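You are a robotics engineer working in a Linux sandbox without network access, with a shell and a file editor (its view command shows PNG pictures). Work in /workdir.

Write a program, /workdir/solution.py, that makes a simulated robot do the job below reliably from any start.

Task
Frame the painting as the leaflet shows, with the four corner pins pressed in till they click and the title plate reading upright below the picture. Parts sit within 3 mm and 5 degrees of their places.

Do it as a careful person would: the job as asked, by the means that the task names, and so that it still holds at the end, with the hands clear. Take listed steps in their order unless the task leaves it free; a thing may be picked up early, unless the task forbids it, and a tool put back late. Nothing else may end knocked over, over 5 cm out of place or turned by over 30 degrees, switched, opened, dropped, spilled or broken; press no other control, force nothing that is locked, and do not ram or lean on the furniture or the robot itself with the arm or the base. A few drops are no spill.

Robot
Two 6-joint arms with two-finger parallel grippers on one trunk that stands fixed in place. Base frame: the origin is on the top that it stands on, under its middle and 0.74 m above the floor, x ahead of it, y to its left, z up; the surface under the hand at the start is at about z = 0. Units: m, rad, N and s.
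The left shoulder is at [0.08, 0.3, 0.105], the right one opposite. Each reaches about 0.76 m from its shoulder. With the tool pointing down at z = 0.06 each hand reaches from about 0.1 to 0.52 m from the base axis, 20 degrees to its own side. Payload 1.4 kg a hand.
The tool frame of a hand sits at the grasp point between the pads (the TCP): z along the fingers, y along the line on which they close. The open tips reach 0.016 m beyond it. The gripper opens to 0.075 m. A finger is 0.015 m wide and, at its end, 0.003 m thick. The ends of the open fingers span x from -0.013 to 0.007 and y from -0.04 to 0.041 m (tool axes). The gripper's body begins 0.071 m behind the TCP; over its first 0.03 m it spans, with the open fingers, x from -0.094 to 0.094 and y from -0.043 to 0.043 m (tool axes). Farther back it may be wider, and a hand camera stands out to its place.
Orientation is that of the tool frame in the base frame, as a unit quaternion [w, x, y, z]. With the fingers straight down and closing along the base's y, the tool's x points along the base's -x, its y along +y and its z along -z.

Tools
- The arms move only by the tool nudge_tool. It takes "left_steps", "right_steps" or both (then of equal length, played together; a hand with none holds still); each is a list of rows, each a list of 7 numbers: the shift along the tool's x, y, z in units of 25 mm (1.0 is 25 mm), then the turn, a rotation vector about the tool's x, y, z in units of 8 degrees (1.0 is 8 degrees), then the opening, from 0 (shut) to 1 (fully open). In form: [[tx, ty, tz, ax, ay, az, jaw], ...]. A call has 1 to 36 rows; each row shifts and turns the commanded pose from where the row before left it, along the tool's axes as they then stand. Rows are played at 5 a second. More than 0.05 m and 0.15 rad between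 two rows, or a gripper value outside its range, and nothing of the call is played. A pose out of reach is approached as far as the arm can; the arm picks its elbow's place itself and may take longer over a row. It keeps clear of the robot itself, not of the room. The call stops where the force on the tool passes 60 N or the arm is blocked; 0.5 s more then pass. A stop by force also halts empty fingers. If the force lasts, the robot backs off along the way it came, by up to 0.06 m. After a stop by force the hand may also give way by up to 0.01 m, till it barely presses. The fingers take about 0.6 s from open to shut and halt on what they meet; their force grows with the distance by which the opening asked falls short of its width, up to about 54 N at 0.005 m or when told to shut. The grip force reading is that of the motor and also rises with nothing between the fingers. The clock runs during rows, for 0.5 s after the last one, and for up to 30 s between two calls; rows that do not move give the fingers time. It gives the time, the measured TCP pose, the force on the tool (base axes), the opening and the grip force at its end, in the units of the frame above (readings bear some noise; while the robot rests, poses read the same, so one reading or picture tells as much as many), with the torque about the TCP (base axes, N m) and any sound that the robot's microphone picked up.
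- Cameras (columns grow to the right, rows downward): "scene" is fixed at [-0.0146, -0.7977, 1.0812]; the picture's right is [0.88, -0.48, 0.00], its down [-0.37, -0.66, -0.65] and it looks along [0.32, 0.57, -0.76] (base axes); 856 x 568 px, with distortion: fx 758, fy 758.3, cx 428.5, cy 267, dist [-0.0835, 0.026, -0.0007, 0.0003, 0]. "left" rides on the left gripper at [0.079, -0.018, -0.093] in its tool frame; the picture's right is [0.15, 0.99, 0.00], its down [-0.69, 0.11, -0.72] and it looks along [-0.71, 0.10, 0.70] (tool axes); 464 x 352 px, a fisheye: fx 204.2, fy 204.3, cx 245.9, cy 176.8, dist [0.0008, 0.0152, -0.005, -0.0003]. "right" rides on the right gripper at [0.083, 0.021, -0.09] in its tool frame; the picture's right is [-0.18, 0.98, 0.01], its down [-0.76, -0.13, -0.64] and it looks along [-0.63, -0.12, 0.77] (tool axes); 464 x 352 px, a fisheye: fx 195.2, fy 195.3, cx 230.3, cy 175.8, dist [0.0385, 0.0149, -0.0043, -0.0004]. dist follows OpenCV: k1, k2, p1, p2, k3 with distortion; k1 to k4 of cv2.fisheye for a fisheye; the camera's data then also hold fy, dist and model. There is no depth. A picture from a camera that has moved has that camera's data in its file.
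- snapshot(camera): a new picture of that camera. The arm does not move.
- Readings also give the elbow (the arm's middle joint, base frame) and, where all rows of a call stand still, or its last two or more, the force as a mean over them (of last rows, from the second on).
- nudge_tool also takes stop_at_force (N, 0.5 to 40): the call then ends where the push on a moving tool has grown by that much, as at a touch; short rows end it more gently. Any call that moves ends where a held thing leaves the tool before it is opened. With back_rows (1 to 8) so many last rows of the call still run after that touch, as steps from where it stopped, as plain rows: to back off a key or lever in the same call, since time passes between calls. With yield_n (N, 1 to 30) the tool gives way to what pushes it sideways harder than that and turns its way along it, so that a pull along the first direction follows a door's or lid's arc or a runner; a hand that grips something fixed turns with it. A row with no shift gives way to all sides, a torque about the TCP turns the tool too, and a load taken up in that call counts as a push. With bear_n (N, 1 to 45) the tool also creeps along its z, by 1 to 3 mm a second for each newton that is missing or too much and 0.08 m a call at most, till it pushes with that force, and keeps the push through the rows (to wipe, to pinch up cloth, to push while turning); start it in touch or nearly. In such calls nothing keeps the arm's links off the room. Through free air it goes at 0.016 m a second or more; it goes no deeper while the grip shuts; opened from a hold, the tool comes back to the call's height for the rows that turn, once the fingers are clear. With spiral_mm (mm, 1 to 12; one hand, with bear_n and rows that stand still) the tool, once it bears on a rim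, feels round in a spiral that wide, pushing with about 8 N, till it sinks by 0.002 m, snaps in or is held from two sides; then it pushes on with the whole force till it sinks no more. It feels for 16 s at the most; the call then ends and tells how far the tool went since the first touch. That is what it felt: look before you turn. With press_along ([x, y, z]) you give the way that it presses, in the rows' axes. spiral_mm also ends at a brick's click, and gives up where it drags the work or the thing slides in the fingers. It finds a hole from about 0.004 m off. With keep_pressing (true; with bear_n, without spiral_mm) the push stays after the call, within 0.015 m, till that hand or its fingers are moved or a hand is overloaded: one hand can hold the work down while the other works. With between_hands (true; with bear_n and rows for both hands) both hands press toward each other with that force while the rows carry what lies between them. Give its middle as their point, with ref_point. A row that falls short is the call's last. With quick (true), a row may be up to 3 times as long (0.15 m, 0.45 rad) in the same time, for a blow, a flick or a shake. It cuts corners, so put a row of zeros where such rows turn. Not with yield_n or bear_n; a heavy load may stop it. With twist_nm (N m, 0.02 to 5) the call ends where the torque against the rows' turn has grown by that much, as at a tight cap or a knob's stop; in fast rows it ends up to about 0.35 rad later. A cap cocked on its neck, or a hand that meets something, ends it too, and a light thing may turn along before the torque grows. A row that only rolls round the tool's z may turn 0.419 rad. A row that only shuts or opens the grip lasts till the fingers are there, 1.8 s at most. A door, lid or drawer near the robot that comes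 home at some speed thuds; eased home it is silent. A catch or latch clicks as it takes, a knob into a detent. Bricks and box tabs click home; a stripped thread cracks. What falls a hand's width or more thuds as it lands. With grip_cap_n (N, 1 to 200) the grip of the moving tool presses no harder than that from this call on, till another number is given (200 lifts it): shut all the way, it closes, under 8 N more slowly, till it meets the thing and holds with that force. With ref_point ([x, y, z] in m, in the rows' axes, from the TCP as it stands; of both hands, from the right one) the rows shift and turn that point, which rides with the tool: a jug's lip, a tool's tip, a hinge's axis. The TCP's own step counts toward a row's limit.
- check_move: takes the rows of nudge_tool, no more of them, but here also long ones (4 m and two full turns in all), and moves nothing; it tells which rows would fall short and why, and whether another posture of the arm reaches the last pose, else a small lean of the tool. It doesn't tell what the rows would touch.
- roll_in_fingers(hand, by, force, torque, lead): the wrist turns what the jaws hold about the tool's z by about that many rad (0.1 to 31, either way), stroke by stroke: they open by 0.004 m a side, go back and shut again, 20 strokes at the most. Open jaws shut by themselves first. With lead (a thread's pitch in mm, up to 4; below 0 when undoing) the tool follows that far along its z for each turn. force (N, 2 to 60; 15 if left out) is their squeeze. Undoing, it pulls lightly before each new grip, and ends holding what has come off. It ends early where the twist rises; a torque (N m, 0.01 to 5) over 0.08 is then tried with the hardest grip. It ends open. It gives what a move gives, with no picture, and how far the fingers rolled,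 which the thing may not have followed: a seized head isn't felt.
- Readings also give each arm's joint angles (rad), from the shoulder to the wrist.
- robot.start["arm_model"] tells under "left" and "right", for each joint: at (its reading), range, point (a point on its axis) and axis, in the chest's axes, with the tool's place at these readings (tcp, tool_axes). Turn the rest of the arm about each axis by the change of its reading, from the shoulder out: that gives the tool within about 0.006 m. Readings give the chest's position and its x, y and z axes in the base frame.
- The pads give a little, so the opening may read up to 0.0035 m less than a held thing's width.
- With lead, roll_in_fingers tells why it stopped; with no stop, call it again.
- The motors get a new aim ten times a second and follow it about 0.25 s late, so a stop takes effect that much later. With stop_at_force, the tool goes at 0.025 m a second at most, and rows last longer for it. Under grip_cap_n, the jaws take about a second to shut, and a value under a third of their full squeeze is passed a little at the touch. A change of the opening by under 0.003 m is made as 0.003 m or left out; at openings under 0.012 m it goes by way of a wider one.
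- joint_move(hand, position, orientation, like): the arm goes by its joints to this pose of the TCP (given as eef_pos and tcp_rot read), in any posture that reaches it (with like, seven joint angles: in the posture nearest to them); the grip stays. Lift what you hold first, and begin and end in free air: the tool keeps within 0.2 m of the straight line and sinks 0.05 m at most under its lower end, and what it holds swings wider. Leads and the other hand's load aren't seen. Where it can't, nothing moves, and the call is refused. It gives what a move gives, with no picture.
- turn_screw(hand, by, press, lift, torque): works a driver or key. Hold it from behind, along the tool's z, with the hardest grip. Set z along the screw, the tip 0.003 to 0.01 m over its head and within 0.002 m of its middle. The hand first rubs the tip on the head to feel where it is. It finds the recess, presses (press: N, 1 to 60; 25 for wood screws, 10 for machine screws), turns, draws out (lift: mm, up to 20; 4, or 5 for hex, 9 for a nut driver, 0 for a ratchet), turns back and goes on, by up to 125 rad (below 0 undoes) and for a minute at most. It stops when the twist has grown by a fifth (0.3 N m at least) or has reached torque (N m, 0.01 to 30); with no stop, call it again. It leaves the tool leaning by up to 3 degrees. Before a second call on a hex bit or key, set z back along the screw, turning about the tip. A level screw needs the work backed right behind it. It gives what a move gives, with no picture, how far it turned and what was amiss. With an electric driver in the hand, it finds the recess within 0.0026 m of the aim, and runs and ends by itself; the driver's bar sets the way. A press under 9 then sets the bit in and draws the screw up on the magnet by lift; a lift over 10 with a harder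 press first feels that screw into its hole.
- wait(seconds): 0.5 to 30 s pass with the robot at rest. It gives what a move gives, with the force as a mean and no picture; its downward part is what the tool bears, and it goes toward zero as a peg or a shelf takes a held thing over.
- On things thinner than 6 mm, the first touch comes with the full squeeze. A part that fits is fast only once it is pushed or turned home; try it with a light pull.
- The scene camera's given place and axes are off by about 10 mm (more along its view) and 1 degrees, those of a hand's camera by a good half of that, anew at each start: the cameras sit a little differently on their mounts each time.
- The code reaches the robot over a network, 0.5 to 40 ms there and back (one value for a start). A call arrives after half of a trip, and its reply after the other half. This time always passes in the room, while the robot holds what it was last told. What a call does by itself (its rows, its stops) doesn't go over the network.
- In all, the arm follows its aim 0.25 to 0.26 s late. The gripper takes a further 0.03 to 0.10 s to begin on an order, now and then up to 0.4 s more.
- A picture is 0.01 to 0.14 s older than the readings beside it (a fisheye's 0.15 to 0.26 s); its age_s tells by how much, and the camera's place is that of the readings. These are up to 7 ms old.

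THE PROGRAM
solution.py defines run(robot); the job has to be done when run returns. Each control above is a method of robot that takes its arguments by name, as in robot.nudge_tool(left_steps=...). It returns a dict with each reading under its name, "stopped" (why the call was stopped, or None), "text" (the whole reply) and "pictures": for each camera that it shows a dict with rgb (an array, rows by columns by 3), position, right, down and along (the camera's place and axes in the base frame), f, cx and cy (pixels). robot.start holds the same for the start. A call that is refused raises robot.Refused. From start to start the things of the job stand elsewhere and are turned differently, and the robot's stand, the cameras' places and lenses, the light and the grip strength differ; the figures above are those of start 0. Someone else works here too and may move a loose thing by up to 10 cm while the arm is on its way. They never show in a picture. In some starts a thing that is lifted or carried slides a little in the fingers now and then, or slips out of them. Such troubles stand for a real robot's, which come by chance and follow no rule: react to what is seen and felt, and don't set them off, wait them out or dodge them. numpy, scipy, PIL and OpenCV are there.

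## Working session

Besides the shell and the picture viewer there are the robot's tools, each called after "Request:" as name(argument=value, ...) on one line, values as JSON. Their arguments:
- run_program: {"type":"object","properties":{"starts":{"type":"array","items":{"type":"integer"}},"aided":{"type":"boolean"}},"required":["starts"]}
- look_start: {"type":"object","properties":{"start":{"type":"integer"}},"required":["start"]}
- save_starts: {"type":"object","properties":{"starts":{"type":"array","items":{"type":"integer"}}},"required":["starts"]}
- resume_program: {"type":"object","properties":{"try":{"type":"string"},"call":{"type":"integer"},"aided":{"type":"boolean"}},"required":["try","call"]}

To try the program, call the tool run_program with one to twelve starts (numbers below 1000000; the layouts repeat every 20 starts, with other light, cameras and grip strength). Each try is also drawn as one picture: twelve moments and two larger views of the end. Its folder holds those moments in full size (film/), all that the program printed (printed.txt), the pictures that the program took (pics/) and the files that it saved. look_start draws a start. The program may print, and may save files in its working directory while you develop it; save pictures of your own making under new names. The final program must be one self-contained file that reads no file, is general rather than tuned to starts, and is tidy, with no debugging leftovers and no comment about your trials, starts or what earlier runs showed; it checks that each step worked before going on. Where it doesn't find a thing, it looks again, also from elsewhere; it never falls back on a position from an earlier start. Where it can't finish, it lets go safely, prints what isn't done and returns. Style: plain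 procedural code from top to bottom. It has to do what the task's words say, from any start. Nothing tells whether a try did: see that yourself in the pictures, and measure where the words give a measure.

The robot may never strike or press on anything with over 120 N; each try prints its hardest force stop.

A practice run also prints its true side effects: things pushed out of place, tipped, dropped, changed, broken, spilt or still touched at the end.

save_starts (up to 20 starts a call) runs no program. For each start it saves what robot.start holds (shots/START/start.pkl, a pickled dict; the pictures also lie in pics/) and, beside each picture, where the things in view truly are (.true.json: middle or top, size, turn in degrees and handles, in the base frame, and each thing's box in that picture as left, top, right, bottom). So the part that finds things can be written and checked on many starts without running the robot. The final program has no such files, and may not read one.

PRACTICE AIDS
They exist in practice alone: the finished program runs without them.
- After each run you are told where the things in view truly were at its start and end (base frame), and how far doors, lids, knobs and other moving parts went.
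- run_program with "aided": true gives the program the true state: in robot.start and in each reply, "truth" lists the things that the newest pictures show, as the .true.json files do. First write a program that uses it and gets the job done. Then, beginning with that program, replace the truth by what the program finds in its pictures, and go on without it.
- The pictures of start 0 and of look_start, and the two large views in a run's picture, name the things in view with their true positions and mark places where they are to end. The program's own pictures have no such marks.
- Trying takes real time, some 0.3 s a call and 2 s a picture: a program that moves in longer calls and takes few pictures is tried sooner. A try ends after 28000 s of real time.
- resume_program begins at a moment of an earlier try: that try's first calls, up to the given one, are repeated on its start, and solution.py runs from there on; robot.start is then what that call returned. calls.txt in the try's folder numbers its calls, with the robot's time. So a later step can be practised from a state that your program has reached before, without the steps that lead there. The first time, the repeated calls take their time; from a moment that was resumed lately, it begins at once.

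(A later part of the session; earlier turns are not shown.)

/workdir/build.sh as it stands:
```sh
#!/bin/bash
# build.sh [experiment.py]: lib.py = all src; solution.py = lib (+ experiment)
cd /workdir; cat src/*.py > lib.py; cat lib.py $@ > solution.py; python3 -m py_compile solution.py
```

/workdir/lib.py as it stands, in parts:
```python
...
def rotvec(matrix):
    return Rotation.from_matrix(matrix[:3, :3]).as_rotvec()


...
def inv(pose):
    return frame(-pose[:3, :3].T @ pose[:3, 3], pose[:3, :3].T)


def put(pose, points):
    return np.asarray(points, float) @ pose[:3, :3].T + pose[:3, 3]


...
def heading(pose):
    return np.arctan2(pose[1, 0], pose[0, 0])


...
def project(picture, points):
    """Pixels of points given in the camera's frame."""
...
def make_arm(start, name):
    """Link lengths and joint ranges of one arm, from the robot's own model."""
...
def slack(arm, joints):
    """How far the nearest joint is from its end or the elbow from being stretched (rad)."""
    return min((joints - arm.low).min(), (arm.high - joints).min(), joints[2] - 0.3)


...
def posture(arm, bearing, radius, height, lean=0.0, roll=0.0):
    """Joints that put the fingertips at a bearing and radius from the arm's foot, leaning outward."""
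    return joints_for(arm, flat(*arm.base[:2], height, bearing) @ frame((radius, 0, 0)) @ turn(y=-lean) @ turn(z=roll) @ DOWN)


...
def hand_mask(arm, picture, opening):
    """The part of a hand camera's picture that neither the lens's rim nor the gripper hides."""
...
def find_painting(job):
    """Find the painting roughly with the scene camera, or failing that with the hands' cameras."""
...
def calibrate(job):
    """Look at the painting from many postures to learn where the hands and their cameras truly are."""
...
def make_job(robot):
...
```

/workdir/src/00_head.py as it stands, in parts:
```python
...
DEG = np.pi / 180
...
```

```bash
cd /workdir && cat src/00_head.py src/10_geometry.py src/20_room.py src/30_motion.py
```

```text
"""Frame the painting: long rails, short rails, four corner pins, then the title plate."""
import math
from functools import lru_cache
from itertools import product
from types import SimpleNamespace

import cv2
import numpy as np
from scipy.spatial.distance import cdist
from scipy.spatial.transform import Rotation

DEG = np.pi / 180
UP = np.array([0.0, 0.0, 1.0])
DOWN = np.diag([-1.0, 1.0, -1.0, 1.0])
FULL_OPENING = 0.075


# The kit's sizes at scale 1 (m); the scale is measured. Heights count from the top of the painting's mount.
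CANVAS = np.array([0.119, 0.089])
CANVAS_TOP = 0.0038
MOUNT = np.array([0.142, 0.112])
CORNER = np.array([0.132, 0.102])
BOARD = np.array([0.438, 0.164])
BOARD_TOP, TABLE_TOP = -0.009, -0.013
HOLE_RADIUS = 0.0035
RAIL_WIDTH, RAIL_HEIGHT, OVERHANG = 0.024, 0.018, 0.028
SIGNS = [(-1, -1), (1, -1), (1, 1), (-1, 1)]


FIXTURES = [((-0.142, -0.112, -0.02), (0.142, 0.112, 0.0)), ((-0.119, -0.089, -0.02), (0.119, 0.089, CANVAS_TOP))]
# A finger's sections: distance behind the tip, near and far edge along the hand's x, thickness.
FINGER_SECTIONS = [(0.0015, 0.0075, -0.0075, 0.003), (0.006, 0.008, -0.009, 0.005), (0.012, 0.009, -0.012, 0.007),
                   (0.02, 0.011, -0.017, 0.009), (0.032, 0.013, -0.027, 0.013), (0.048, 0.016, -0.045, 0.018),
                   (0.068, 0.02, -0.08, 0.024)]


# ---------------------------------------------------------------- poses and cameras

def rot(vector):
    return cv2.Rodrigues(np.asarray(vector, float))[0]


def rotvec(matrix):
    return Rotation.from_matrix(matrix[:3, :3]).as_rotvec()


def frame(place=(0, 0, 0), axes=None):
    pose = np.eye(4)
    pose[:3, 3] = place
    if axes is not None:
        pose[:3, :3] = axes
    return pose


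def turn(x=0.0, y=0.0, z=0.0):
    return frame(axes=rot([x, y, z]))


def flat(x, y, z, yaw):
    return frame((x, y, z), rot([0, 0, yaw]))


def inv(pose):
    return frame(-pose[:3, :3].T @ pose[:3, 3], pose[:3, :3].T)


def put(pose, points):
    return np.asarray(points, float) @ pose[:3, :3].T + pose[:3, 3]


def nudged(pose, change):
    """The pose after a shift and a turn in its own axes."""
    return pose @ frame(change[:3], rot(change[3:6]))


def raised(pose, height):
    return frame((0, 0, height)) @ pose


def heading(pose):
    return np.arctan2(pose[1, 0], pose[0, 0])


def wrapped(angle, period=2 * np.pi):
    return (angle + period / 2) % period - period / 2


def norm(vectors):
    return np.linalg.norm(vectors, axis=-1)


def unit(vectors):
    return vectors / (norm(vectors)[..., None] + 1e-12)


def stated_pose(picture):
    """The camera's pose as the robot states it."""
    u, _, v = np.linalg.svd(np.array([picture["right"], picture["down"], picture["along"]]).T)
    return frame(picture["position"], u @ v)


def project(picture, points):
    """Pixels of points given in the camera's frame."""
    x, y, z = points[..., 0], points[..., 1], points[..., 2]
    k = picture["dist"]
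    if picture["model"] == "fisheye":
        radius = np.hypot(x, y) + 1e-12
        angle = np.arctan2(radius, z)
        a = np.minimum(angle * angle, 2.5)
        gain = angle * (1 + a * (k[0] + a * (k[1] + a * (k[2] + a * k[3])))) / radius
        u, v = x * gain, y * gain
    else:
        x, y = x / np.maximum(z, 1e-3), y / np.maximum(z, 1e-3)
        a = np.minimum(x * x + y * y, 1.5)
        gain = 1 + a * (k[0] + a * (k[1] + a * k[4]))
        u = x * gain + 2 * k[2] * x * y + k[3] * (a + 2 * x * x)
        v = y * gain + k[2] * (a + 2 * y * y) + 2 * k[3] * x * y
    return np.stack([picture["cx"] + picture["f"] * u, picture["cy"] + picture["fy"] * v], -1)


def rays(picture, pixels):
    """Unit directions of pixels in the camera's frame."""
    pixels = np.asarray(pixels, float)
    lens = np.array([[picture["f"], 0, picture["cx"]], [0, picture["fy"], picture["cy"]], [0, 0, 1]])
    undistort = cv2.fisheye.undistortPoints if picture["model"] == "fisheye" else cv2.undistortPoints
    plain = undistort(pixels.reshape(-1, 1, 2), lens, np.asarray(picture["dist"], float)).reshape(-1, 2)
    return unit(np.c_[plain, np.ones(len(plain))]).reshape(pixels.shape[:-1] + (3,))


# ---------------------------------------------------------------- arm kinematics
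# Joints here are: swing, shoulder, elbow, wrist pitch, wrist side tilt and roll.

def make_arm(start, name):
    """Link lengths and joint ranges of one arm, from the robot's own model."""
    model = start["arm_model"][name]
    used = [0, 1, 3, 4, 5, 6]
    point = np.array(model["point"])[used] + start["chest position"]
    axis = np.array(model["axis"])[used]
    tool = frame(np.add(model["tcp"], start["chest position"]), np.array(model["tool_axes"]).T)
    wrist = point[4] + axis[4] * ((point[5] - point[4]) @ axis[4])
    ahead = np.cross(axis[1], UP)
    hand_ahead = axis[4] * np.sign(axis[4] @ ahead)
    hand_up = np.cross(hand_ahead, axis[1])
    arm = SimpleNamespace(
        name=name, side=np.sign(point[0][1]), base=np.r_[point[0][:2], point[1][2]],
        shoulder=(point[1] - point[0]) @ ahead, upper=norm(point[2] - point[1]), fore=norm(point[3] - point[2]),
        drop=np.array([(wrist - point[3]) @ hand_ahead, 0, (wrist - point[3]) @ hand_up]),
        wrist=put(inv(tool), wrist), offset=np.zeros(6), tip=frame((-0.003, 0, 0.016)), mount=None,
        aim=read_pose(start, name), jaw=start[name + "_opening"], held=None)
    sense = np.sign([axis[0][2], 1, axis[2] @ axis[1], axis[3] @ axis[1], axis[4] @ hand_ahead, -axis[5] @ tool[:3, 2]])
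    spans = (np.array(model["range"])[used] - np.array(model["at"])[used, None]) * sense[:, None]
    arm.low, arm.high = (joints_of(arm, tool)[:, None] + np.sort(spans, axis=1)).T
    return arm


def read_pose(reply, name):
    w, x, y, z = reply[name + "_tcp_rot"]
    return frame(reply[name + "_eef_pos"], Rotation.from_quat([x, y, z, w]).as_matrix())


def joints_of(arm, tool):
    """Joint angles for a pose of the TCP; the elbow is straight where the pose is too far off."""
    x, y, z = put(tool, arm.wrist) - arm.base
    swing = math.atan2(y, x)
    axes = rot([0, 0, -swing]) @ tool[:3, :3] @ DOWN[:3, :3]
    pitch = math.atan2(axes[0, 2], axes[2, 2])
    side = -math.asin(min(1.0, max(-1.0, axes[1, 2])))
    roll = math.atan2(axes[1, 0], axes[1, 1])
    out, _, up = np.array([math.hypot(x, y) - arm.shoulder, 0, z]) - rot([0, pitch, 0]) @ arm.drop
    bend = (out ** 2 + up ** 2 - arm.upper ** 2 - arm.fore ** 2) / (2 * arm.upper * arm.fore)
    elbow = math.acos(min(1.0, max(-1.0, bend)))
    shoulder = math.atan2(out, up) - math.atan2(arm.fore * math.sin(elbow), arm.upper + arm.fore * math.cos(elbow))
    return np.array([swing, shoulder, elbow, pitch - shoulder - elbow, side, roll])


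def links_of(arm, joints):
    """Shoulder, elbow, wrist pitch joint and wrist centre."""
    swing, shoulder, elbow, wrist = joints[:4]
    steps = [[arm.shoulder, 0, 0], [arm.upper * math.sin(shoulder), 0, arm.upper * math.cos(shoulder)],
             [arm.fore * math.sin(shoulder + elbow), 0, arm.fore * math.cos(shoulder + elbow)],
             rot([0, shoulder + elbow + wrist, 0]) @ arm.drop]
    return np.cumsum(steps, axis=0) @ rot([0, 0, swing]).T + arm.base


def tool_of(arm, joints):
    axes = (rot([0, 0, joints[0]]) @ rot([0, joints[1] + joints[2] + joints[3], 0])
            @ rot([joints[4], 0, 0]) @ rot([0, 0, joints[5]]) @ DOWN[:3, :3])
    return frame(links_of(arm, joints)[3] - axes @ arm.wrist, axes)


def hand_of(arm, joints):
    """Where the fingertips truly are when the motors read these joints."""
    return tool_of(arm, joints + arm.offset) @ arm.tip


def joints_for(arm, hand):
    return joints_of(arm, hand @ inv(arm.tip)) - arm.offset


def slack(arm, joints):
    """How far the nearest joint is from its end or the elbow from being stretched (rad)."""
    return min((joints - arm.low).min(), (arm.high - joints).min(), joints[2] - 0.3)


# ---------------------------------------------------------------- keeping clear of things

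def block(pose, low, high):
    """An obstacle: a box between two corners given in the pose's frame."""
    low, high = np.array(low, float), np.array(high, float)
    return inv(pose @ frame((low + high) / 2)), (high - low) / 2


def distance_to(obstacle, points):
    over = np.abs(put(obstacle[0], points)) - obstacle[1]
    return norm(np.maximum(over, 0)) + np.minimum(over.max(-1), 0)


def gap(balls, obstacles):
    """The least room between balls (x, y, z, radius) and obstacles."""
    return min([(distance_to(o, balls[:, :3]) - balls[:, 3]).min() for o in obstacles], default=1.0)


def moved(pose, balls):
    return np.c_[put(pose, balls[:, :3]), balls[:, 3]]


@lru_cache
def hand_balls(opening):
    """Fingers, gripper body and camera as balls in the hand's frame, whose origin lies between the fingertips."""
    balls = []
    for back, near, far, thick in FINGER_SECTIONS:
        for x, side in product(np.linspace(near - thick / 2, far + thick / 2, 4), (-1, 1)):
            balls.append([x, side * (opening + thick) / 2, -back, thick / 2])
    balls += [[x, y, -0.1, 0.014] for x in (0.0, -0.04, -0.078) for y in (-0.03, 0.0, 0.03)]
    balls += [[-0.041, 0, -back, 0.034] for back in (0.13, 0.17)]
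    return np.array(balls)


def hand_shape(arm, opening):
    lens = arm.mount[:3, 3] - 0.012 * arm.mount[:3, 2]
    stalk = np.linspace(lens, [-0.041, 0, -0.13], 4)[1:3]
    return np.vstack([hand_balls(round(opening, 3)), np.r_[lens, 0.02], np.c_[stalk, [0.01, 0.01]]])


def link_balls(arm, joints):
    shoulder, elbow, pitch, wrist = links_of(arm, joints + arm.offset)
    motor = wrist + 0.045 * rot([0, 0, joints[0]]) @ rot([0, joints[1:4].sum(), 0])[:, 0]
    centres = np.vstack([np.linspace(shoulder, elbow, 6), np.linspace(elbow, pitch, 6)[1:], wrist, motor])
    return np.c_[centres, np.full(len(centres), 0.04)]


def furniture(job):
    """What stands about and has to be given a wide berth: leaflet, wall, the robot's mast and the arms' feet."""
    leaflet = job.painting @ frame((0, 0.165, -0.013)) @ turn(x=-33 * DEG)
    things = [block(leaflet, (-0.225, 0, 0), (0.225, 0.2, 0.33)),
              block(flat(*job.painting[:3, 3], -np.pi / 2), (-2, 0.37, -1), (2, 1, 1)),
              block(frame(), (-0.2, -0.06, -0.1), (0.06, 0.06, 0.9))]
    return things + [block(frame(arm.base), (-0.05, -0.04, -0.2), (0.042, 0.04, 0.0)) for arm in job.arms]


def fixtures(job):
    """The painting and the two holder blocks on the board."""
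    return [block(job.painting, np.multiply(low, job.scale), np.multiply(high, job.scale)) for low, high in FIXTURES]


def floors(job):
    return [block(job.painting, np.r_[-BOARD, -0.1] * job.scale, np.r_[BOARD, BOARD_TOP] * job.scale),
            block(job.painting, (-2, -2, -0.5), (2, 2, TABLE_TOP * job.scale))]


def clutter(job, but=None):
    """Fixtures and all parts that lie somewhere."""
    lying = [part for part in job.parts if part is not but and part.pose is not None and part.grip is None]
    return fixtures(job) + [block(part.pose, low * job.scale, high * job.scale)
                            for part in lying for low, high in part.boxes]


def part_balls(job, part):
    """A part as balls in its own frame."""
    balls = []
    for low, high in part.boxes:
        radius = np.sort(high - low)[1] / 2
        inset = np.minimum(radius, (high - low) / 2)
        count = 2 + int(norm(high - low) / radius / 2)
        balls += [[*centre, radius] for centre in np.linspace(low + inset, high - inset, count)]
    return np.array(balls) * job.scale


def other(job, arm):
    return job.arms[arm is job.arms[0]]


def elbow_room(job, arm, joints, opening, load=None):
    """The room that the arm and its load have from the furniture and from the robot itself."""
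    shape = hand_shape(arm, opening) if load is None else np.vstack([hand_shape(arm, opening), load])
    hand, links = moved(hand_of(arm, joints), shape), link_balls(arm, joints)
    mate = other(job, arm)
    theirs = np.vstack([link_balls(mate, mate.joints), moved(hand_now(mate), hand_shape(mate, mate.jaw)[::-3])])
    mine = np.vstack([hand, links[4:]])
    apart = [(cdist(a[:, :3], b[:, :3]) - a[:, 3, None] - b[:, 3]).min() for a, b in ((mine, theirs), (hand, links[:6]))]
    return min(gap(mine, furniture(job)), apart[0] - 0.015, apart[1])


def load_of(job, arm):
    return None if arm.held is None else moved(arm.held.grip, part_balls(job, arm.held))


# ---------------------------------------------------------------- moving

class Trouble(Exception):
    """A step did not work out."""


def hand_now(arm):
    return hand_of(arm, arm.joints)


def take_readings(job, reply):
    for arm in job.arms:
        arm.joints = joints_of(arm, read_pose(reply, arm.name))
        arm.opening = reply[arm.name + "_opening"]
        arm.force = np.array(reply.get(arm.name + "_mean force", reply[arm.name + "_wrist_force"]))


def play(job, arm, path, jaw=None, **options):
    """Command a list of postures, one a row. Returns the robot's reply, with "cut" set if it ended early."""
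    arm.jaw = arm.jaw if jaw is None else min(max(jaw, 0.0), FULL_OPENING)
    rows = []
    for joints in path:
        goal = tool_of(arm, joints)
        shift, spin = (goal - arm.aim)[:3, 3], rotvec(inv(arm.aim) @ goal)
        count = 1 + int(max(norm(shift) / 0.045, norm(spin) / 0.14))
        for i in range(count):
            axes = arm.aim[:3, :3] @ rot(spin * i / count)
            rows.append(np.r_[shift @ axes / count / 0.025, spin / count / (8 * DEG), arm.jaw / FULL_OPENING].tolist())
        arm.aim = goal
    for first in range(0, len(rows), 36):
        reply = job.robot.nudge_tool(**{arm.name + "_steps": rows[first:first + 36]}, **options)
        take_readings(job, reply)
        reply["cut"] = bool(reply["stopped"]) or "out of reach" in reply["text"]
        if reply["cut"] or "bear_n" in options:
            arm.aim = tool_of(arm, arm.joints)
            break
    return reply


def aimed(arm):
    return joints_of(arm, arm.aim)


def set_jaw(job, arm, opening, **options):
    play(job, arm, [aimed(arm)] * 3, opening, **options)


def line(arm, start, goal, step=0.012):
    """Postures along a straight line between two poses of the hand."""
    spin = rotvec(inv(start) @ goal)
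    count = 1 + int(max(norm((goal - start)[:3, 3]), 0.15 * norm(spin)) / step)
    return [joints_for(arm, frame(start[:3, 3] * (1 - t) + goal[:3, 3] * t, start[:3, :3] @ rot(spin * t)))
            for t in np.linspace(0, 1, count + 1)[1:]]


def swing(arm, start, goal, arch):
    """Postures eased from one to another, with the shoulder lifting the hand by an arch on the way."""
    a, b = tool_of(arm, start), tool_of(arm, goal)
    turning = max(norm(rotvec(inv(a) @ b)), np.abs(goal - start).max(), 2 * arch)
    count = 2 + int(max(norm((a - b)[:3, 3]) / 0.028, turning / 0.09))
    t = (1 - np.cos(np.linspace(0, np.pi, count + 1)[1:, None])) / 2
    path = start + (goal - start) * t
    path[:, 1] -= arch * 2 * np.sqrt(t * (1 - t))[:, 0]
    return list(np.clip(path, arm.low, arm.high))


def is_free(job, arm, path):
    """Whether a path keeps a safe distance from everything, or at least as much as its ends do."""
    load, things = load_of(job, arm), clutter(job) + floors(job)
    opening = max(arm.jaw, arm.opening)
    shape = hand_shape(arm, opening) if load is None else np.vstack([hand_shape(arm, opening), load])
    room = np.array([[gap(moved(hand_of(arm, joints), shape), things), elbow_room(job, arm, joints, opening, load)]
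                     for joints in path])
    return (room >= np.minimum(np.minimum(room[0], room[-1]) - 0.002, 0.025)).all()


def posture(arm, bearing, radius, height, lean=0.0, roll=0.0):
    """Joints that put the fingertips at a bearing and radius from the arm's foot, leaning outward."""
    return joints_for(arm, flat(*arm.base[:2], height, bearing) @ frame((radius, 0, 0)) @ turn(y=-lean) @ turn(z=roll) @ DOWN)


def travel(job, arm, goal, jaw=None):
    """Go to a posture through free air."""
    start = aimed(arm)
    middle = (start + goal) / 2
    routes = [([], arch) for arch in (0.0, 0.1, 0.2, 0.35)]
    routes += [([posture(arm, middle[0], radius, 0.2, 0.35, roll)], arch)
               for radius in (0.4, 0.3) for roll in (middle[5], start[5], goal[5]) for arch in (0.0, 0.15)]
    for vias, arch in routes:
        stops = [start, *vias, goal]
        path = [joints for a, b in zip(stops, stops[1:]) for joints in swing(arm, a, b, arch)]
        if is_free(job, arm, [start] + path):
            if play(job, arm, path + [goal], jaw)["cut"]:
                raise Trouble(f"the {arm.name} arm was held up")
            return
    raise Trouble(f"the {arm.name} arm has no free way")


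def park(job, arm):
    goal = posture(arm, arm.side * 25 * DEG, 0.23, 0.16)
    if np.abs(goal - arm.joints).max() > 0.05:
        travel(job, arm, goal)
```

```bash
cd /workdir && cat src/40_vision.py src/50_painting.py src/55_calibrate.py
```

```text
# ---------------------------------------------------------------- pictures

def make_view(job, name, picture):
    """A picture with the best known pose of its camera."""
    arm = next((arm for arm in job.arms if arm.name == name), None)
    rgb = picture["rgb"].astype(np.float32)
    view = SimpleNamespace(picture=picture, rgb=rgb, log=np.log(rgb + 10), arm=arm, clear=np.ones(rgb.shape[:2], np.uint8))
    if arm is None:
        view.pose = stated_pose(picture) @ job.scene_fix
        hiding = np.vstack([np.vstack([link_balls(a, a.joints), moved(hand_now(a), hand_shape(a, a.jaw))]) for a in job.arms])
        for ball in moved(inv(view.pose), hiding):
            cv2.circle(view.clear, project(picture, ball[:3]).astype(int), int(1.2 * ball[3] / ball[2] * picture["f"]) + 2, 0, -1)
    else:
        view.joints, view.opening = arm.joints, arm.opening
        view.pose = hand_now(arm) @ arm.mount
        view.clear = hand_mask(arm, picture, arm.opening)
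    view.clear[:2] = view.clear[-2:] = view.clear[:, :2] = view.clear[:, -2:] = 0
    return view


def hand_mask(arm, picture, opening):
    """The part of a hand camera's picture that neither the lens's rim nor the gripper hides."""
    height, width = picture["rgb"].shape[:2]
    clear = cv2.circle(np.zeros((height, width), np.uint8), (int(picture["cx"]), int(picture["cy"])), width // 2 - 10, 1, -1)
    solids = [list(product((0.02, -0.09), (-0.065, 0, 0.065), (-0.078, -0.13)))]
    for side, pair in product((-1, 1), zip([(0.0, *FINGER_SECTIONS[0][1:])] + FINGER_SECTIONS, FINGER_SECTIONS + [(0.08, *FINGER_SECTIONS[-1][1:])])):
        solids.append([(x, side * (opening / 2 + y), -back) for back, near, far, thick in pair for x in (near, far) for y in (0, thick)])
    for solid in solids:
        outline = cv2.convexHull(np.int32(project(picture, put(inv(arm.mount), solid)) * 16))
        cv2.fillConvexPoly(clear, outline, 0, shift=4)
    return cv2.erode(clear, np.ones((3, 3)))


def look(job, name):
    return make_view(job, name, job.robot.snapshot(camera=name)["pictures"][name])


def pixels(view, points):
    return project(view.picture, put(inv(view.pose), points))


def sample(image, at):
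    at = np.float32(at)
    shape = at.shape[:-1]
    if at.size == 0:
        return np.zeros(shape + image.shape[2:], image.dtype)
    return cv2.remap(image, at.reshape(-1, shape[-1] if shape else 1, 2), None, cv2.INTER_LINEAR).reshape(shape + image.shape[2:])


def in_sight(view, points):
    return sample(view.clear, pixels(view, points)) > 0


def on_plane(view, at, pose):
    """Where the rays through pixels meet the pose's x-y plane, in that pose's frame."""
    camera = inv(pose) @ view.pose
    way = rays(view.picture, at) @ camera[:3, :3].T
    return camera[:3, 3] - way * (camera[2, 3] / np.minimum(way[..., 2:], -1e-3))


def grid(half, cell):
    """Points of a flat grid round the origin; x runs along the columns, y along the rows."""
    x, y = np.meshgrid(*[np.arange(-round(h / cell), round(h / cell) + 1) * cell for h in half])
    return np.stack([x, y, 0 * x], -1)


def blur(image, sigma):
    return cv2.GaussianBlur(np.float32(image), (0, 0), sigma)


def hues(log):
    """Redness and yellowness, which shadows leave nearly alone."""
    return np.stack([log[..., 0] - log[..., 1], log[..., 1] - log[..., 2]], -1)


def solve(residuals, count, steps=6):
    """Robust Gauss-Newton. residuals(x) gives (measured, prior) terms in units of their expected error."""
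    x = np.zeros(count)
    for i in range(steps):
        measured, prior = residuals(x)
        both = np.r_[measured, prior]
        slope = np.stack([np.concatenate(residuals(x + 1e-6 * e)) - both for e in np.eye(count)], 1) / 1e-6
        spread = max(1.5, 1.5 * np.median(np.abs(measured))) if len(measured) and i < steps - 2 else 1.5
        weight = np.r_[1 / (1 + (measured / spread) ** 2), np.ones(len(prior))]
        normal = slope.T @ (slope * weight[:, None])
        x = x - np.linalg.solve(normal, slope.T @ (both * weight))
    return x, normal


# ---------------------------------------------------------------- fitting outlines
# An outline is an array of rows: point, direction along the edge, direction across it and the kind of edge.

ANY_STEP, REDDER, BRIGHTER, GOLD_LINE, LESS_GOLD = range(5)


def edge(a, b, across, kind, spacing=0.004):
    a, b = np.array(a, float), np.array(b, float)
    count = max(2, int(norm(b - a) / spacing))
    points = a + (b - a) * (np.arange(count)[:, None] + 0.5) / count
    return np.c_[points, np.tile(np.r_[unit(b - a), across, kind], (count, 1))]


def rim(centre, radius, kind=BRIGHTER, count=16):
    angle = np.arange(count) * 2 * np.pi / count
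    out = np.c_[np.cos(angle), np.sin(angle), 0 * angle]
    return np.c_[centre + radius * out, np.cross(UP, out), out, np.full(count, kind)]


def trace(view, pose, outline, reach):
    """Search the picture across each edge point. Returns points, normals, pixels found and how many were in sight."""
    outline = outline[in_sight(view, put(pose, outline[:, :3]))]
    points, kind = outline[:, :3], outline[:, 9]
    at = pixels(view, put(pose, points))
    along = unit(pixels(view, put(pose, points + 1e-4 * outline[:, 3:6])) - at)
    normal = along[:, ::-1] * [1, -1]
    normal *= np.sign(((pixels(view, put(pose, points + 1e-4 * outline[:, 6:9])) - at) * normal).sum(1))[:, None]
    offsets = np.arange(-reach - 1.5, reach + 1.6, 0.5)
    strip = at[:, None] + offsets[:, None] * normal[:, None]
    rgb = np.mean([sample(view.rgb, strip + k * along[:, None]) for k in (-1, 0, 1)], axis=0)
    log = np.log(rgb + 10)
    red, yellow = np.moveaxis(hues(log), -1, 0)
    rise = (rgb[:, 3:-1] - rgb[:, 1:-3]) / (rgb.mean(1, keepdims=True) + 10)
    gold = log[..., 1] - 0.5 * log[..., 2]
    strength = np.select([kind[:, None] == k for k in range(5)], [
        norm(rise) / np.sqrt(3), 2 * (red[:, 4:] - red[:, :-4]), rise.mean(-1),
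        gold[:, 2:-2] - (gold[:, 4:] + gold[:, :-4]) / 2, (yellow[:, :-4] - yellow[:, 4:]) / 2])
    best = (strength[:, 1:-1] * (1 - 0.4 * (offsets[3:-3] / reach) ** 2)).argmax(1) + 1 if len(at) else np.zeros(0, int)
    before, peak, after = (strength[np.arange(len(at)), best + k] for k in (-1, 0, 1))
    found = at + normal * (offsets[best + 2] + 0.25 * (after - before) / np.maximum(2 * peak - before - after, 1e-6))[:, None]
    good = (peak > 0.03) & (peak >= before) & (peak >= after) & (sample(view.clear, found) > 0)
    return points[good], normal[good], found[good], len(at)


def fit(views, pose, outline_for, leeway, reaches=(5, 3, 2)):
    """Fit a thing's pose to its edges in the views. leeway is the expected error of each of its six freedoms.

    Returns the pose and the share of the outline in sight that was found where it should be.
    """
    first = pose
    for reach in reaches:
        traces = [trace(view, pose, outline_for(put(inv(pose), view.pose[:3, 3])), reach) for view in views]

        def residuals(change):
            tried = nudged(pose, change)
            off = inv(first) @ tried
            misses = [((pixels(view, put(tried, points)) - found) * normal).sum(1)
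                      for view, (points, normal, found, _) in zip(views, traces)]
            return np.concatenate(misses) / (0.15 * reach), np.r_[off[:3, 3], cv2.Rodrigues(off[:3, :3] @ rot([0, 0, 1e-3]))[0].ravel() - [0, 0, 1e-3]] / leeway

        change, _ = solve(residuals, 6)
        misses = np.abs(residuals(change)[0]) * 0.15 * reach
        pose = nudged(pose, change)
    return pose, (misses < 0.8).sum() / max(20, sum(t[3] for t in traces))


# ---------------------------------------------------------------- the painting as a landmark

TEXEL = 0.0005


def canvas_outline(scale, kind):
    """The raised canvas against its mount and, for an exact fit, the mount's four holes."""
    def outline_for(eye):
        rows = []
        for a, b in zip(SIGNS, SIGNS[1:] + SIGNS[:1]):
            out = np.r_[np.add(a, b) / 2, 0]
            a, b = np.r_[a * CANVAS, 0] * scale, np.r_[b * CANVAS, 0] * scale
            top = UP * CANVAS_TOP * scale * ((eye - a) @ out < 0)
            rows.append(edge(a + top, b + top, out, kind))
        if kind == ANY_STEP:
            rows += [rim(np.r_[sign * CORNER, 0] * scale, HOLE_RADIUS * scale, count=24) for sign in SIGNS]
        return np.vstack(rows)
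    return outline_for


def spot_painting(view, guess, scale, span, turns):
    """Search round a guess for sky over grass inside a brown border. Returns the pose and the likeness."""
    cell = 0.004
    x, y, _ = np.moveaxis(grid(MOUNT * scale + 0.012, cell) / scale, -1, 0)
    pattern = np.zeros(x.shape + (2,), np.float32) + np.float32([0.12, 0.3])
    pattern[(abs(x) < MOUNT[0]) & (abs(y) < MOUNT[1])] = (0.3, 0.3)
    inside = (abs(x) < CANVAS[0]) & (abs(y) < CANVAS[1])
    pattern[inside] = (-0.1, -0.12)
    pattern[inside & (y < -0.018)] = (-0.15, 0.7)
    weights = np.float32([1, 0.4])
    places, best = grid(MOUNT * scale + 0.012 + span, cell), (-1.0, guess)
    for angle in turns:
        plane = guess @ turn(z=angle)
        seen = sample(hues(blur(view.log, 1)), pixels(view, put(plane, places)))
        _, score, _, (column, row) = cv2.minMaxLoc(cv2.matchTemplate(seen * weights, pattern * weights, cv2.TM_CCOEFF_NORMED))
        if score > best[0]:
            best = score, plane @ frame(places[row + x.shape[0] // 2, column + x.shape[1] // 2])
    return best[1], best[0]


def painting_by_edges(job, view, guess):
    """The painting's pose as one view has it, or None."""
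    leeway = np.r_[[0.02] * 3, [4 * DEG] * 3]
    pose, _ = fit([view], guess, canvas_outline(job.scale, REDDER), leeway, (14, 9, 5, 3))
    pose, share = fit([view], pose, canvas_outline(job.scale, ANY_STEP), leeway, (2, 1.5))
    return pose if share > 0.6 else None


def find_painting(job):
    """Find the painting roughly with the scene camera, or failing that with the hands' cameras."""
    for name in ("scene", "left", "right", "scene"):
        view = look(job, name)
        pose, likeness = spot_painting(view, flat(0.38, 0, 0.01, -np.pi / 2), job.scale, np.array([0.45, 0.2]), np.arange(-30, 31, 3) * DEG)
        pose = painting_by_edges(job, view, pose) if likeness > 0.35 else None
        if pose is not None:
            middle = put(frame((0, 0, 0.01)), on_plane(view, pixels(view, pose[:3, 3]), frame((0, 0, 0.01))))
            job.painting = flat(*middle, heading(pose))
            return
        for arm in job.arms:
            park(job, arm)
    raise Trouble("the painting was not found")


def detail(grey):
    """Fine structure with shading and exposure taken out, as bytes."""
    band = blur(grey, 0.7) - blur(grey, 4)
    return np.uint8(np.clip(128 + 45 * band / np.sqrt(blur(band * band, 6) + 0.02 ** 2), 0, 255))


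def grey(view):
    return view.log @ np.float32([0.5, 0.4, 0.1])


def learn_canvas(job, views):
    """Merge views whose poses are known into a picture of the canvas, and pick spots on it to track."""
    places = grid(CANVAS, TEXEL) + UP * CANVAS_TOP
    points = put(job.painting, places * job.scale)
    total, weights = 0.0, 1e-12
    for view in views:
        at = pixels(view, points)
        clear = sample(blur(cv2.erode(view.clear, np.ones((25, 25)), borderValue=0), 4), at)
        weight = clear * ((view.pose[2, 3] - points[..., 2]) / norm(points - view.pose[:3, 3]) ** 2) ** 4
        total, weights = total + weight * sample(grey(view), at), weights + weight
    job.canvas = np.float32(total / weights)
    inner = np.uint8((np.abs(places[..., :2]) < CANVAS - 0.007).all(-1))
    spots = cv2.goodFeaturesToTrack(blur(job.canvas, 1), 450, 0.002, 9, mask=inner, blockSize=11)[:, 0].astype(int)
    job.spots = places[spots[:, 1], spots[:, 0]]


def follow_spots(job, view, levels):
    """Find the canvas's spots in a view, starting from where its pose puts them. Returns points and pixels."""
    height, width = view.clear.shape
    coarse = np.stack(np.meshgrid(np.arange(0.5, width, 2), np.arange(0.5, height, 2)), -1)
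    place = on_plane(view, coarse, job.painting @ frame(UP * CANVAS_TOP * job.scale))[..., :2] / job.scale
    texel = cv2.resize(np.float32((place + CANVAS) / TEXEL), (2 * width, 2 * height))
    drawn = cv2.resize(cv2.remap(job.canvas, texel, None, cv2.INTER_LINEAR, borderMode=cv2.BORDER_REPLICATE), (width, height), interpolation=cv2.INTER_AREA)
    shown = view.clear * np.uint8((np.abs(cv2.resize(place, (width, height))) < CANVAS - 0.002).all(-1))
    pair = [detail(np.where(shown, image, blur(image * shown, 5) / (blur(shown, 5) + 1e-6))) for image in (drawn, grey(view))]
    points = put(job.painting, job.spots * job.scale)
    points = points[sample(cv2.erode(shown, np.ones((7, 7))), pixels(view, points)) > 0]
    if len(points) == 0:
        return points, np.zeros((0, 2))
    found, status, error = cv2.calcOpticalFlowPyrLK(*pair, np.float32(pixels(view, points))[:, None], None, winSize=(11, 11), maxLevel=levels)
    good = (status.ravel() > 0) & (error.ravel() < 20)
    return points[good], found[good, 0]


def anchor(job, view):
    """Correct a view's pose by the canvas in it. Tells whether enough of the canvas was seen."""
    first = view.pose
    pivot = frame() if view.arm is None else inv(view.arm.mount)
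    for levels in (2, 0):
        points, found = follow_spots(job, view, levels)

        def residuals(change):
            camera = nudged(first @ pivot, change) @ inv(pivot)
            return (project(view.picture, put(inv(camera), points)) - found).ravel() / 0.3, change / np.r_[[0.0015] * 3, [0.3 * DEG] * 3]

        change, _ = solve(residuals, 6)
        view.agree = (norm(residuals(change)[0].reshape(-1, 2)) < 1.5).sum()
        if view.agree < 25:
            view.pose = first
            return False
        view.pose = nudged(first @ pivot, change) @ inv(pivot)
    return True


# ---------------------------------------------------------------- getting to know the arms

TIP_CORNER = np.array([0.0065, 0.0013, -0.0005])


def study_postures(job, arm, picture, count):
    """Postures, as unlike each other as may be, from which the hand's camera sees most of the canvas."""
    rng = np.random.default_rng(0)
    border = put(job.painting, canvas_outline(job.scale, REDDER)(UP)[:, :3])
    blank = SimpleNamespace(picture=picture, clear=cv2.erode(hand_mask(arm, picture, FULL_OPENING), np.ones((21, 21)), borderValue=0))
    options = []
    for _ in range(2500):
        place = job.painting[:3, 3] + rng.uniform([-0.15, -0.35, 0.08], [0.1, 0.35, 0.17])
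        bearing = math.atan2(*(place - arm.base)[1::-1])
        lean, side, roll = rng.uniform([-0.15, -0.5, -1.6], [0.6, 0.5, 1.6])
        hand = flat(*place, bearing) @ turn(y=-lean) @ turn(x=side) @ turn(z=roll) @ DOWN
        joints = joints_for(arm, hand)
        if slack(arm, joints) > 0.08:
            blank.pose = hand @ arm.mount
            options.append((in_sight(blank, border).mean() - 1.5 * norm(blank.pose[:3, 3] - job.painting[:3, 3]), joints))
    options.sort(key=lambda option: -option[0])
    options = np.array([joints for _, joints in options[:70] if elbow_room(job, arm, joints, FULL_OPENING) > 0.04])
    chosen = [options[0]]
    while len(chosen) < count:
        chosen.append(options[cdist(options * [2, 2, 1, 2, 2, 1], np.multiply(chosen, [2, 2, 1, 2, 2, 1])).min(1).argmax()])
    return sorted(chosen, key=lambda joints: joints[5])


def fit_arms(job, views):
    """Fit joint offsets, camera mounts and the painting's place and scale to what the views saw of the painting."""
    seen = [inv(job.painting) @ view.pose for view in views]

    def unpack(x):
        return flat(*(job.painting[:3, 3] + x[:3]), heading(job.painting) + x[3]), job.scale + x[4], dict(left=x[5:17], right=x[17:])

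    def camera(painting, scale, local):
        return painting @ frame(local[:3, 3] * scale / job.scale, local[:3, :3])

    def residuals(x):
        painting, scale, own = unpack(x)
        misses = []
        for view, local in zip(views, seen):
            arm = view.arm
            reckoned = nudged(tool_of(arm, view.joints + own[arm.name][:6]) @ arm.stated_mount, own[arm.name][6:])
            off = inv(reckoned) @ camera(painting, scale, local)
            misses.append(np.r_[off[:3, 3] / 0.001, rotvec(off) / (0.25 * DEG)])
        leeway = np.r_[np.array([1, 1, 1, 3, 2, 3]) * DEG, [0.005] * 3, [0.6 * DEG] * 3]
        return np.concatenate(misses), np.r_[(painting[2, 3] - 0.008) / 0.008, (scale - 0.97) / 0.03, x[5:] / np.tile(leeway, 2)]

    x, _ = solve(residuals, 29, 8)
    job.misfit = residuals(x)[0].reshape(-1, 6)
    painting, scale, own = unpack(x)
    for view, local in zip(views, seen):
        view.pose = camera(painting, scale, local)
    job.painting, job.scale = painting, scale
    for arm in job.arms:
        arm.offset = own[arm.name][:6]
        arm.mount = inv(arm.tip) @ nudged(arm.stated_mount, own[arm.name][6:])


def fingertip_pixel(arm, picture, image, corner):
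    """The pixel of a dark finger's very end, looked for round the point of the hand where it should be."""
    cell = 0.0002
    plane = frame(corner, np.array([[0, 1, 0], [0.7071, 0, 0.7071], [0.7071, 0, -0.7071]]).T)
    places = put(inv(arm.mount) @ plane, grid((0.012, 0.014), cell))
    patch = blur(sample(image, project(picture, places)), 1)
    _, labels = cv2.connectedComponents(np.uint8(patch < (np.percentile(patch, 5) + np.median(patch[-30:])) / 2))
    rows, columns = np.nonzero(labels == np.bincount(labels[:20][labels[:20] > 0], minlength=2).argmax())
    return project(picture, places[rows.max(), columns[rows > rows.max() - 8]].mean(0))


def find_fingertips(arm, views):
    """Move the hand's frame to where its own camera sees the open fingertips."""
    picture = views[0].picture
    image = np.percentile([view.rgb.max(-1) for view in views], 70, axis=0).astype(np.float32)
    corners = np.array([(TIP_CORNER + [0, views[0].opening / 2, 0]) * [1, side, 1] for side in (-1, 1)])
    for _ in range(2):
        found = [fingertip_pixel(arm, picture, image, corner) for corner in corners]

        def residuals(change):
            seen = project(picture, put(inv(arm.mount) @ nudged(frame(), change), corners))
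            return np.zeros(0), np.r_[(seen - found).ravel() / 0.3, change / np.r_[[0.005] * 3, 1e-4, 1e-4, 0.5 * DEG]]

        shift = nudged(frame(), solve(residuals, 6)[0])
        arm.tip, arm.mount = arm.tip @ shift, inv(shift) @ arm.mount


def calibrate(job):
    """Look at the painting from many postures to learn where the hands and their cameras truly are."""
    views = []
    for arm in job.arms:
        park(job, other(job, arm))
        for joints in study_postures(job, arm, job.robot.start["pictures"][arm.name], 10):
            travel(job, arm, joints, FULL_OPENING)
            view = look(job, arm.name)
            guess, _ = spot_painting(view, job.painting, job.scale, 0.06, np.arange(-10, 11, 2) * DEG)
            pose = painting_by_edges(job, view, guess)
            if pose is not None:
                view.pose = job.painting @ inv(pose) @ view.pose
                views.append(view)
                fit_arms(job, views)
        own = [view for view in views if view.arm is arm]
        if len(own) < 4:
            raise Trouble(f"the {arm.name} camera could not make out the painting")
    for _ in range(2):
        learn_canvas(job, views)
        for view in views:
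            anchor(job, view)
    learn_canvas(job, views)
    fit_arms(job, views)
    for arm in job.arms:
        find_fingertips(arm, [view for view in views if view.arm is arm])
    return views


def make_job(robot):
    job = SimpleNamespace(robot=robot, arms=[make_arm(robot.start, name) for name in ("left", "right")], parts=[],
                          painting=flat(0.38, 0, 0.01, -np.pi / 2), scale=0.97, scene_fix=frame())
    take_readings(job, robot.start)
    for arm in job.arms:
        arm.stated_mount = inv(arm.aim) @ stated_pose(robot.start["pictures"][arm.name])
        arm.mount = inv(arm.tip) @ arm.stated_mount
    return job
```

```bash
cd /workdir && cat > ex/cal.py <<'EOF'


import pickle, time, traceback
def run(robot):
    out = open("out.txt", "w")
    def say(*a):
        print(*a, file=out, flush=True)
    np.set_printoptions(precision=4, suppress=True, linewidth=200)
    try:
        t0 = time.time()
        job = make_job(robot)
        find_painting(job)
        say("rough", job.painting[:3, 3], heading(job.painting) / DEG)
        views = calibrate(job)
        say("fine", job.painting[:3, 3], heading(job.painting) / DEG, job.scale, "n", len(views), time.time() - t0)
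        say([t for t in robot.start["truth"] if "paint" in t["name"]])
        say("misfit rms", np.sqrt((job.misfit ** 2).mean(0)), [v.agree for v in views])
        for arm in job.arms:
            say(arm.name, "offset", arm.offset / DEG, "tip", arm.tip[:3, 3], rotvec(arm.tip) / DEG, "mount", arm.mount[:3, 3], "vs stated", (arm.tip @ arm.mount)[:3, 3] - arm.stated_mount[:3, 3])
        r = job.robot; job.robot = None
        pickle.dump((job, views), open("job.pkl", "wb"))
        job.robot = r
    except Exception:
        say(traceback.format_exc())
EOF
./build.sh ex/cal.py
```

```text
(no output)
```

Request:
run_program(starts=[8,2], aided=true)

```text
start 8: the program ran to its end; ended at 76 s after 43 calls; force stops 0; side effects: none; picture: runs/009_start8/film.png
truly, at the start (base frame, m): drilled frame rail middle [0.438, 0.261, 0.007], turned 166.0 degrees; long frame rail middle [0.42, 0.204, 0.007], turned 174.0 degrees; short frame rail middle [0.379, -0.212, 0.007], turned 174.0 degrees; short frame rail middle [0.404, -0.303, 0.007], turned -177.0 degrees; title plate middle [0.505, 0.346, 0.006], turned 128.0 degrees; corner pin middle [0.28, -0.405, 0.006], turned -50.0 degrees; corner pin middle [0.456, -0.178, 0.006], turned 10.0 degrees; corner pin middle [0.207, -0.231, 0.003], turned 48.0 degrees; corner pin middle [0.422, -0.474, 0.003], turned -77.0 degrees; framing board middle [0.399, -0.009, 0.011], turned -96.0 degrees; mounted painting middle [0.399, -0.009, 0.005], turned -96.0 degrees; framing leaflet middle [0.661, -0.035, 0.119], turned -96.0 degrees
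truly, at the end (base frame, m): drilled frame rail middle [0.438, 0.261, 0.007], turned 166.0 degrees; long frame rail middle [0.42, 0.204, 0.007], turned 174.0 degrees; short frame rail middle [0.379, -0.212, 0.007], turned 174.0 degrees; short frame rail middle [0.404, -0.303, 0.007], turned -177.0 degrees; title plate middle [0.505, 0.346, 0.006], turned 128.0 degrees; corner pin middle [0.456, -0.178, 0.006], turned 10.0 degrees; corner pin middle [0.207, -0.231, 0.003], turned 48.0 degrees; corner pin middle [0.42, -0.474, 0.003], turned -77.0 degrees; framing board middle [0.399, -0.009, 0.011], turned -96.0 degrees; mounted painting middle [0.399, -0.009, 0.005], turned -96.0 degrees; framing leaflet middle [0.661, -0.035, 0.119], turned -96.0 degrees

start 2: the program ran to its end; ended at 44 s after 23 calls; force stops 0; side effects: none; picture: runs/009_start2/film.png
truly, at the start (base frame, m): drilled frame rail middle [0.421, 0.276, 0.012], turned 174.0 degrees; long frame rail middle [0.412, 0.228, 0.012], turned 170.0 degrees; short frame rail middle [0.232, -0.174, 0.012], turned -9.0 degrees; short frame rail middle [0.365, -0.277, 0.012], turned 175.0 degrees; title plate middle [0.316, 0.34, 0.011], turned -10.0 degrees; corner pin middle [0.22, -0.387, 0.011], turned 140.0 degrees; corner pin middle [0.42, -0.403, 0.011], turned -23.0 degrees; corner pin middle [0.445, -0.323, 0.011], turned 137.0 degrees; corner pin middle [0.235, -0.348, 0.011], turned 42.0 degrees; framing board middle [0.392, -0.001, 0.015], turned -96.0 degrees; mounted painting middle [0.392, -0.001, 0.009], turned -96.0 degrees; framing leaflet middle [0.66, -0.031, 0.122], turned -96.0 degrees
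truly, at the end (base frame, m): drilled frame rail middle [0.421, 0.276, 0.012], turned 174.0 degrees; long frame rail middle [0.412, 0.228, 0.012], turned 170.0 degrees; short frame rail middle [0.232, -0.174, 0.012], turned -9.0 degrees; short frame rail middle [0.365, -0.277, 0.012], turned 175.0 degrees; title plate middle [0.316, 0.34, 0.011], turned -10.0 degrees; corner pin middle [0.22, -0.387, 0.011], turned 140.0 degrees; corner pin middle [0.42, -0.403, 0.011], turned -23.0 degrees; corner pin middle [0.445, -0.323, 0.011], turned 137.0 degrees; corner pin middle [0.235, -0.348, 0.011], turned 42.0 degrees; framing board middle [0.392, -0.001, 0.015], turned -96.0 degrees
```

```bash
cd /workdir && for R in $(ls -d runs/* | tail -2); do echo $R; cat $R/out.txt; tail -1 $R/calls.txt; done
```

```text
runs/009_start2
rough [ 0.3764 -0.0085  0.01  ] -96.37184586369342
Traceback (most recent call last):
  File "solution.py", line 832, in run
    views = calibrate(job)
  File "solution.py", line 785, in calibrate
    park(job, other(job, arm))
    ~~~~^^^^^^^^^^^^^^^^^^^^^^
  File "solution.py", line 409, in park
    travel(job, arm, goal)
    ~~~~~~^^^^^^^^^^^^^^^^
  File "solution.py", line 401, in travel
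    raise Trouble(f"the {arm.name} arm was held up")
<run_path>.Trouble: the left arm was held up

23 43.5 s nudge_tool
runs/009_start8
rough [0.4094 0.0125 0.01  ] -95.69586143199955
fine [ 0.4064 -0.0008  0.0088] -94.19703799173276 0.9297452236088722 n 18 55.150819063186646
[{'name': 'mounted painting', 'centre': [0.399, -0.009, 0.005], 'size': [0.265, 0.209, 0.012], 'yaw': -96.0, 'tilt': 0, 'foot_top_z': [-0.001, 0.011]}]
misfit rms [1.0494 1.4512 0.7133 0.9814 0.8615 0.8933] [np.int64(312), np.int64(372), np.int64(355), np.int64(263), np.int64(335), np.int64(376), np.int64(295), np.int64(325), np.int64(396), np.int64(370), np.int64(376), np.int64(342), np.int64(387), np.int64(379), np.int64(316), np.int64(341), np.int64(322), np.int64(366)]
left offset [ 2.13    0.2336  0.2506  0.9427 -0.8638  1.9873] tip [-0.0002 -0.0003  0.0147] [-0.      0.      0.1457] mount [ 0.0841 -0.0085 -0.0948] vs stated [0.0002 0.0029 0.0086]
right offset [ 1.3497  0.2316 -0.4593 -2.7048 -0.3281  1.0622] tip [0.0012 0.0016 0.0144] [-0.      0.      0.4138] mount [ 0.0877  0.0267 -0.1044] vs stated [0.0056 0.006  0.0006]
43 75.8 s snapshot
```

View /workdir/runs/009_start2/film.png

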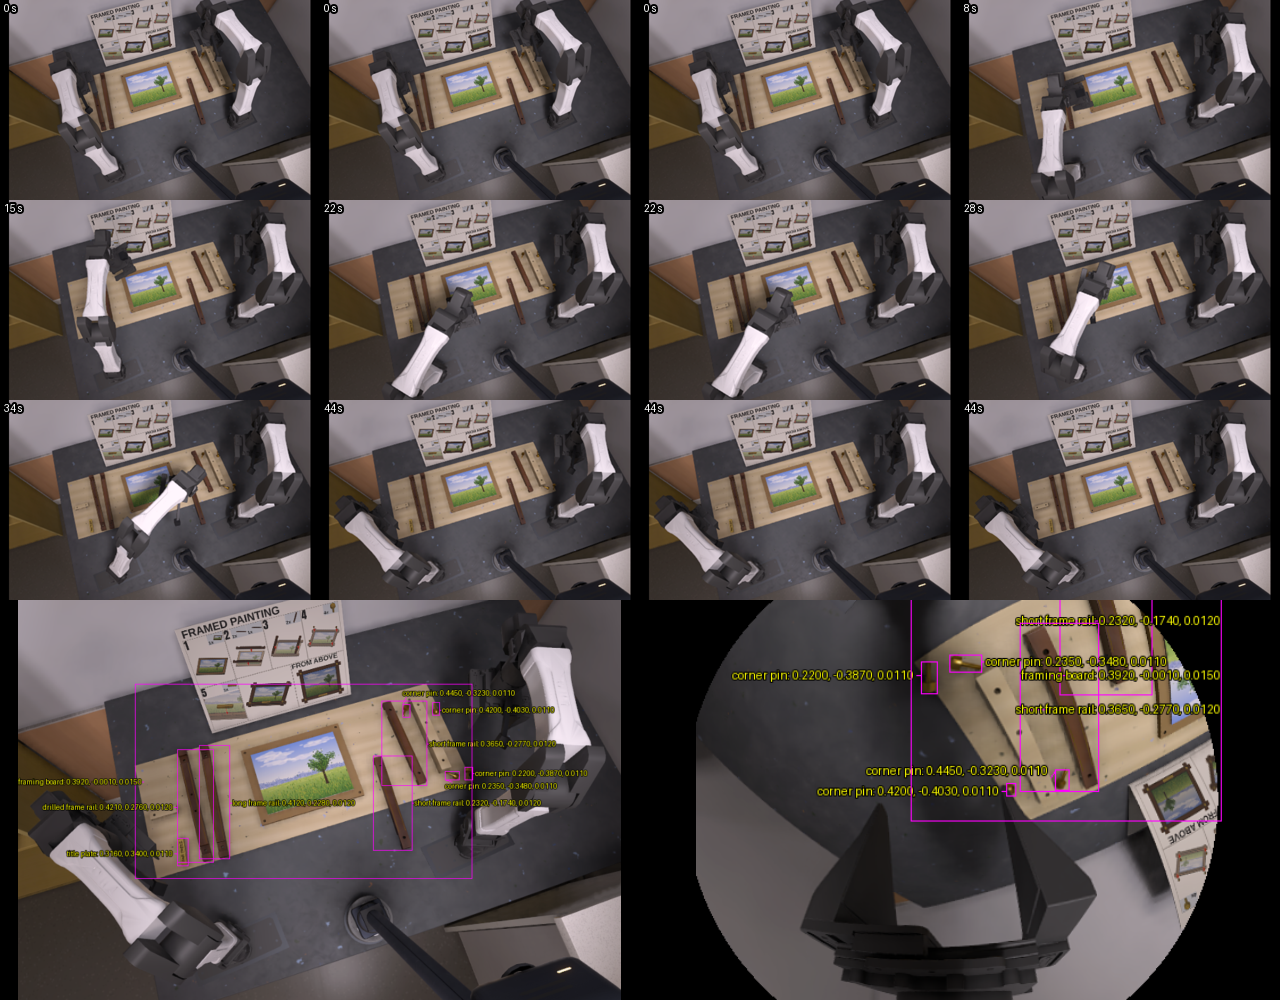

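```bash
cd /workdir && cat runs/009_start2/calls.txt | tail -5; ls runs/009_start2 runs/009_start2/pics; python3 -c "
import pickle,numpy as np
from lib import *
s=pickle.load(open('shots/2/start.pkl','rb'))
a=make_arm(s,'left');print(a.low/DEG,a.high/DEG)
j=posture(a,25*DEG,0.23,0.16);print(j/DEG,slack(a,j))
"
```

```text
19 34.3 s nudge_tool
20 34.3 s snapshot
21 38.5 s nudge_tool
22 38.5 s snapshot
23 43.5 s nudge_tool
runs/009_start2:
calls.txt
film
film.png
out.txt
pics
printed.txt
solution.py

runs/009_start2/pics:
000_left.json
000_left.png
000_right.json
000_right.png
000_scene.json
000_scene.png
001_scene.json
001_scene.png
005_left.json
005_left.png
007_left.json
007_left.png
010_left.json
010_left.png
012_left.json
012_left.png
015_left.json
015_left.png
017_left.json
017_left.png
020_left.json
020_left.png
022_left.json
022_left.png
025_left.json
025_left.png
027_left.json
027_left.png
[-173.00404639  -88.00321535  -11.76193378 -254.23935843  -87.99852361
 -117.98797881] [147.99613129 117.99688439 161.2380888  -78.23932884  88.00150599
 118.01219109]
[ 2.49822415e+01  7.22829742e-01  7.84430306e+01 -7.91658604e+01
 -0.00000000e+00  1.77584806e-02] 0.01617102593809583
```

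```bash
cd /workdir && sed -i 's/goal = posture(arm, arm.side \* 25 \* DEG, 0.23, 0.16)/goal = posture(arm, arm.side * 25 * DEG, 0.27, 0.16, 0.25)/' src/30_motion.py && ./build.sh ex/cal.py && cat > t9.py <<'EOF'
import pickle,sys
from lib import *
job,views=pickle.load(open(sys.argv[1]+'/job.pkl','rb'))
ims=[]
for arm in job.arms:
    own=[v for v in views if v.arm is arm]
    im=np.percentile([v.rgb for v in own],70,axis=0)
    im=np.uint8(np.clip(255*(im/255)**0.6,0,255))
    K=4
    big=cv2.resize(im,None,fx=K,fy=K,interpolation=cv2.INTER_CUBIC)
    m=hand_mask(arm,own[0].picture,own[0].opening)
    cs,_=cv2.findContours(cv2.resize(m,None,fx=K,fy=K,interpolation=cv2.INTER_NEAREST),cv2.RETR_LIST,cv2.CHAIN_APPROX_NONE)
    cv2.drawContours(big,cs,-1,(255,0,0),1)
    for s in(-1,1):
        for x in (-.0075,.0075):
            p=project(own[0].picture,put(inv(arm.mount),[x,s*own[0].opening/2,0]))
            cv2.circle(big,((p+.5)*K).astype(int),2,(0,255,0),-1)
    ims.append(big[150*K:,60*K:420*K])
cv2.imwrite('v/a.png',np.vstack(ims)[...,::-1])
EOF
python3 t9.py runs/009_start8
```

```text
(no output)
```

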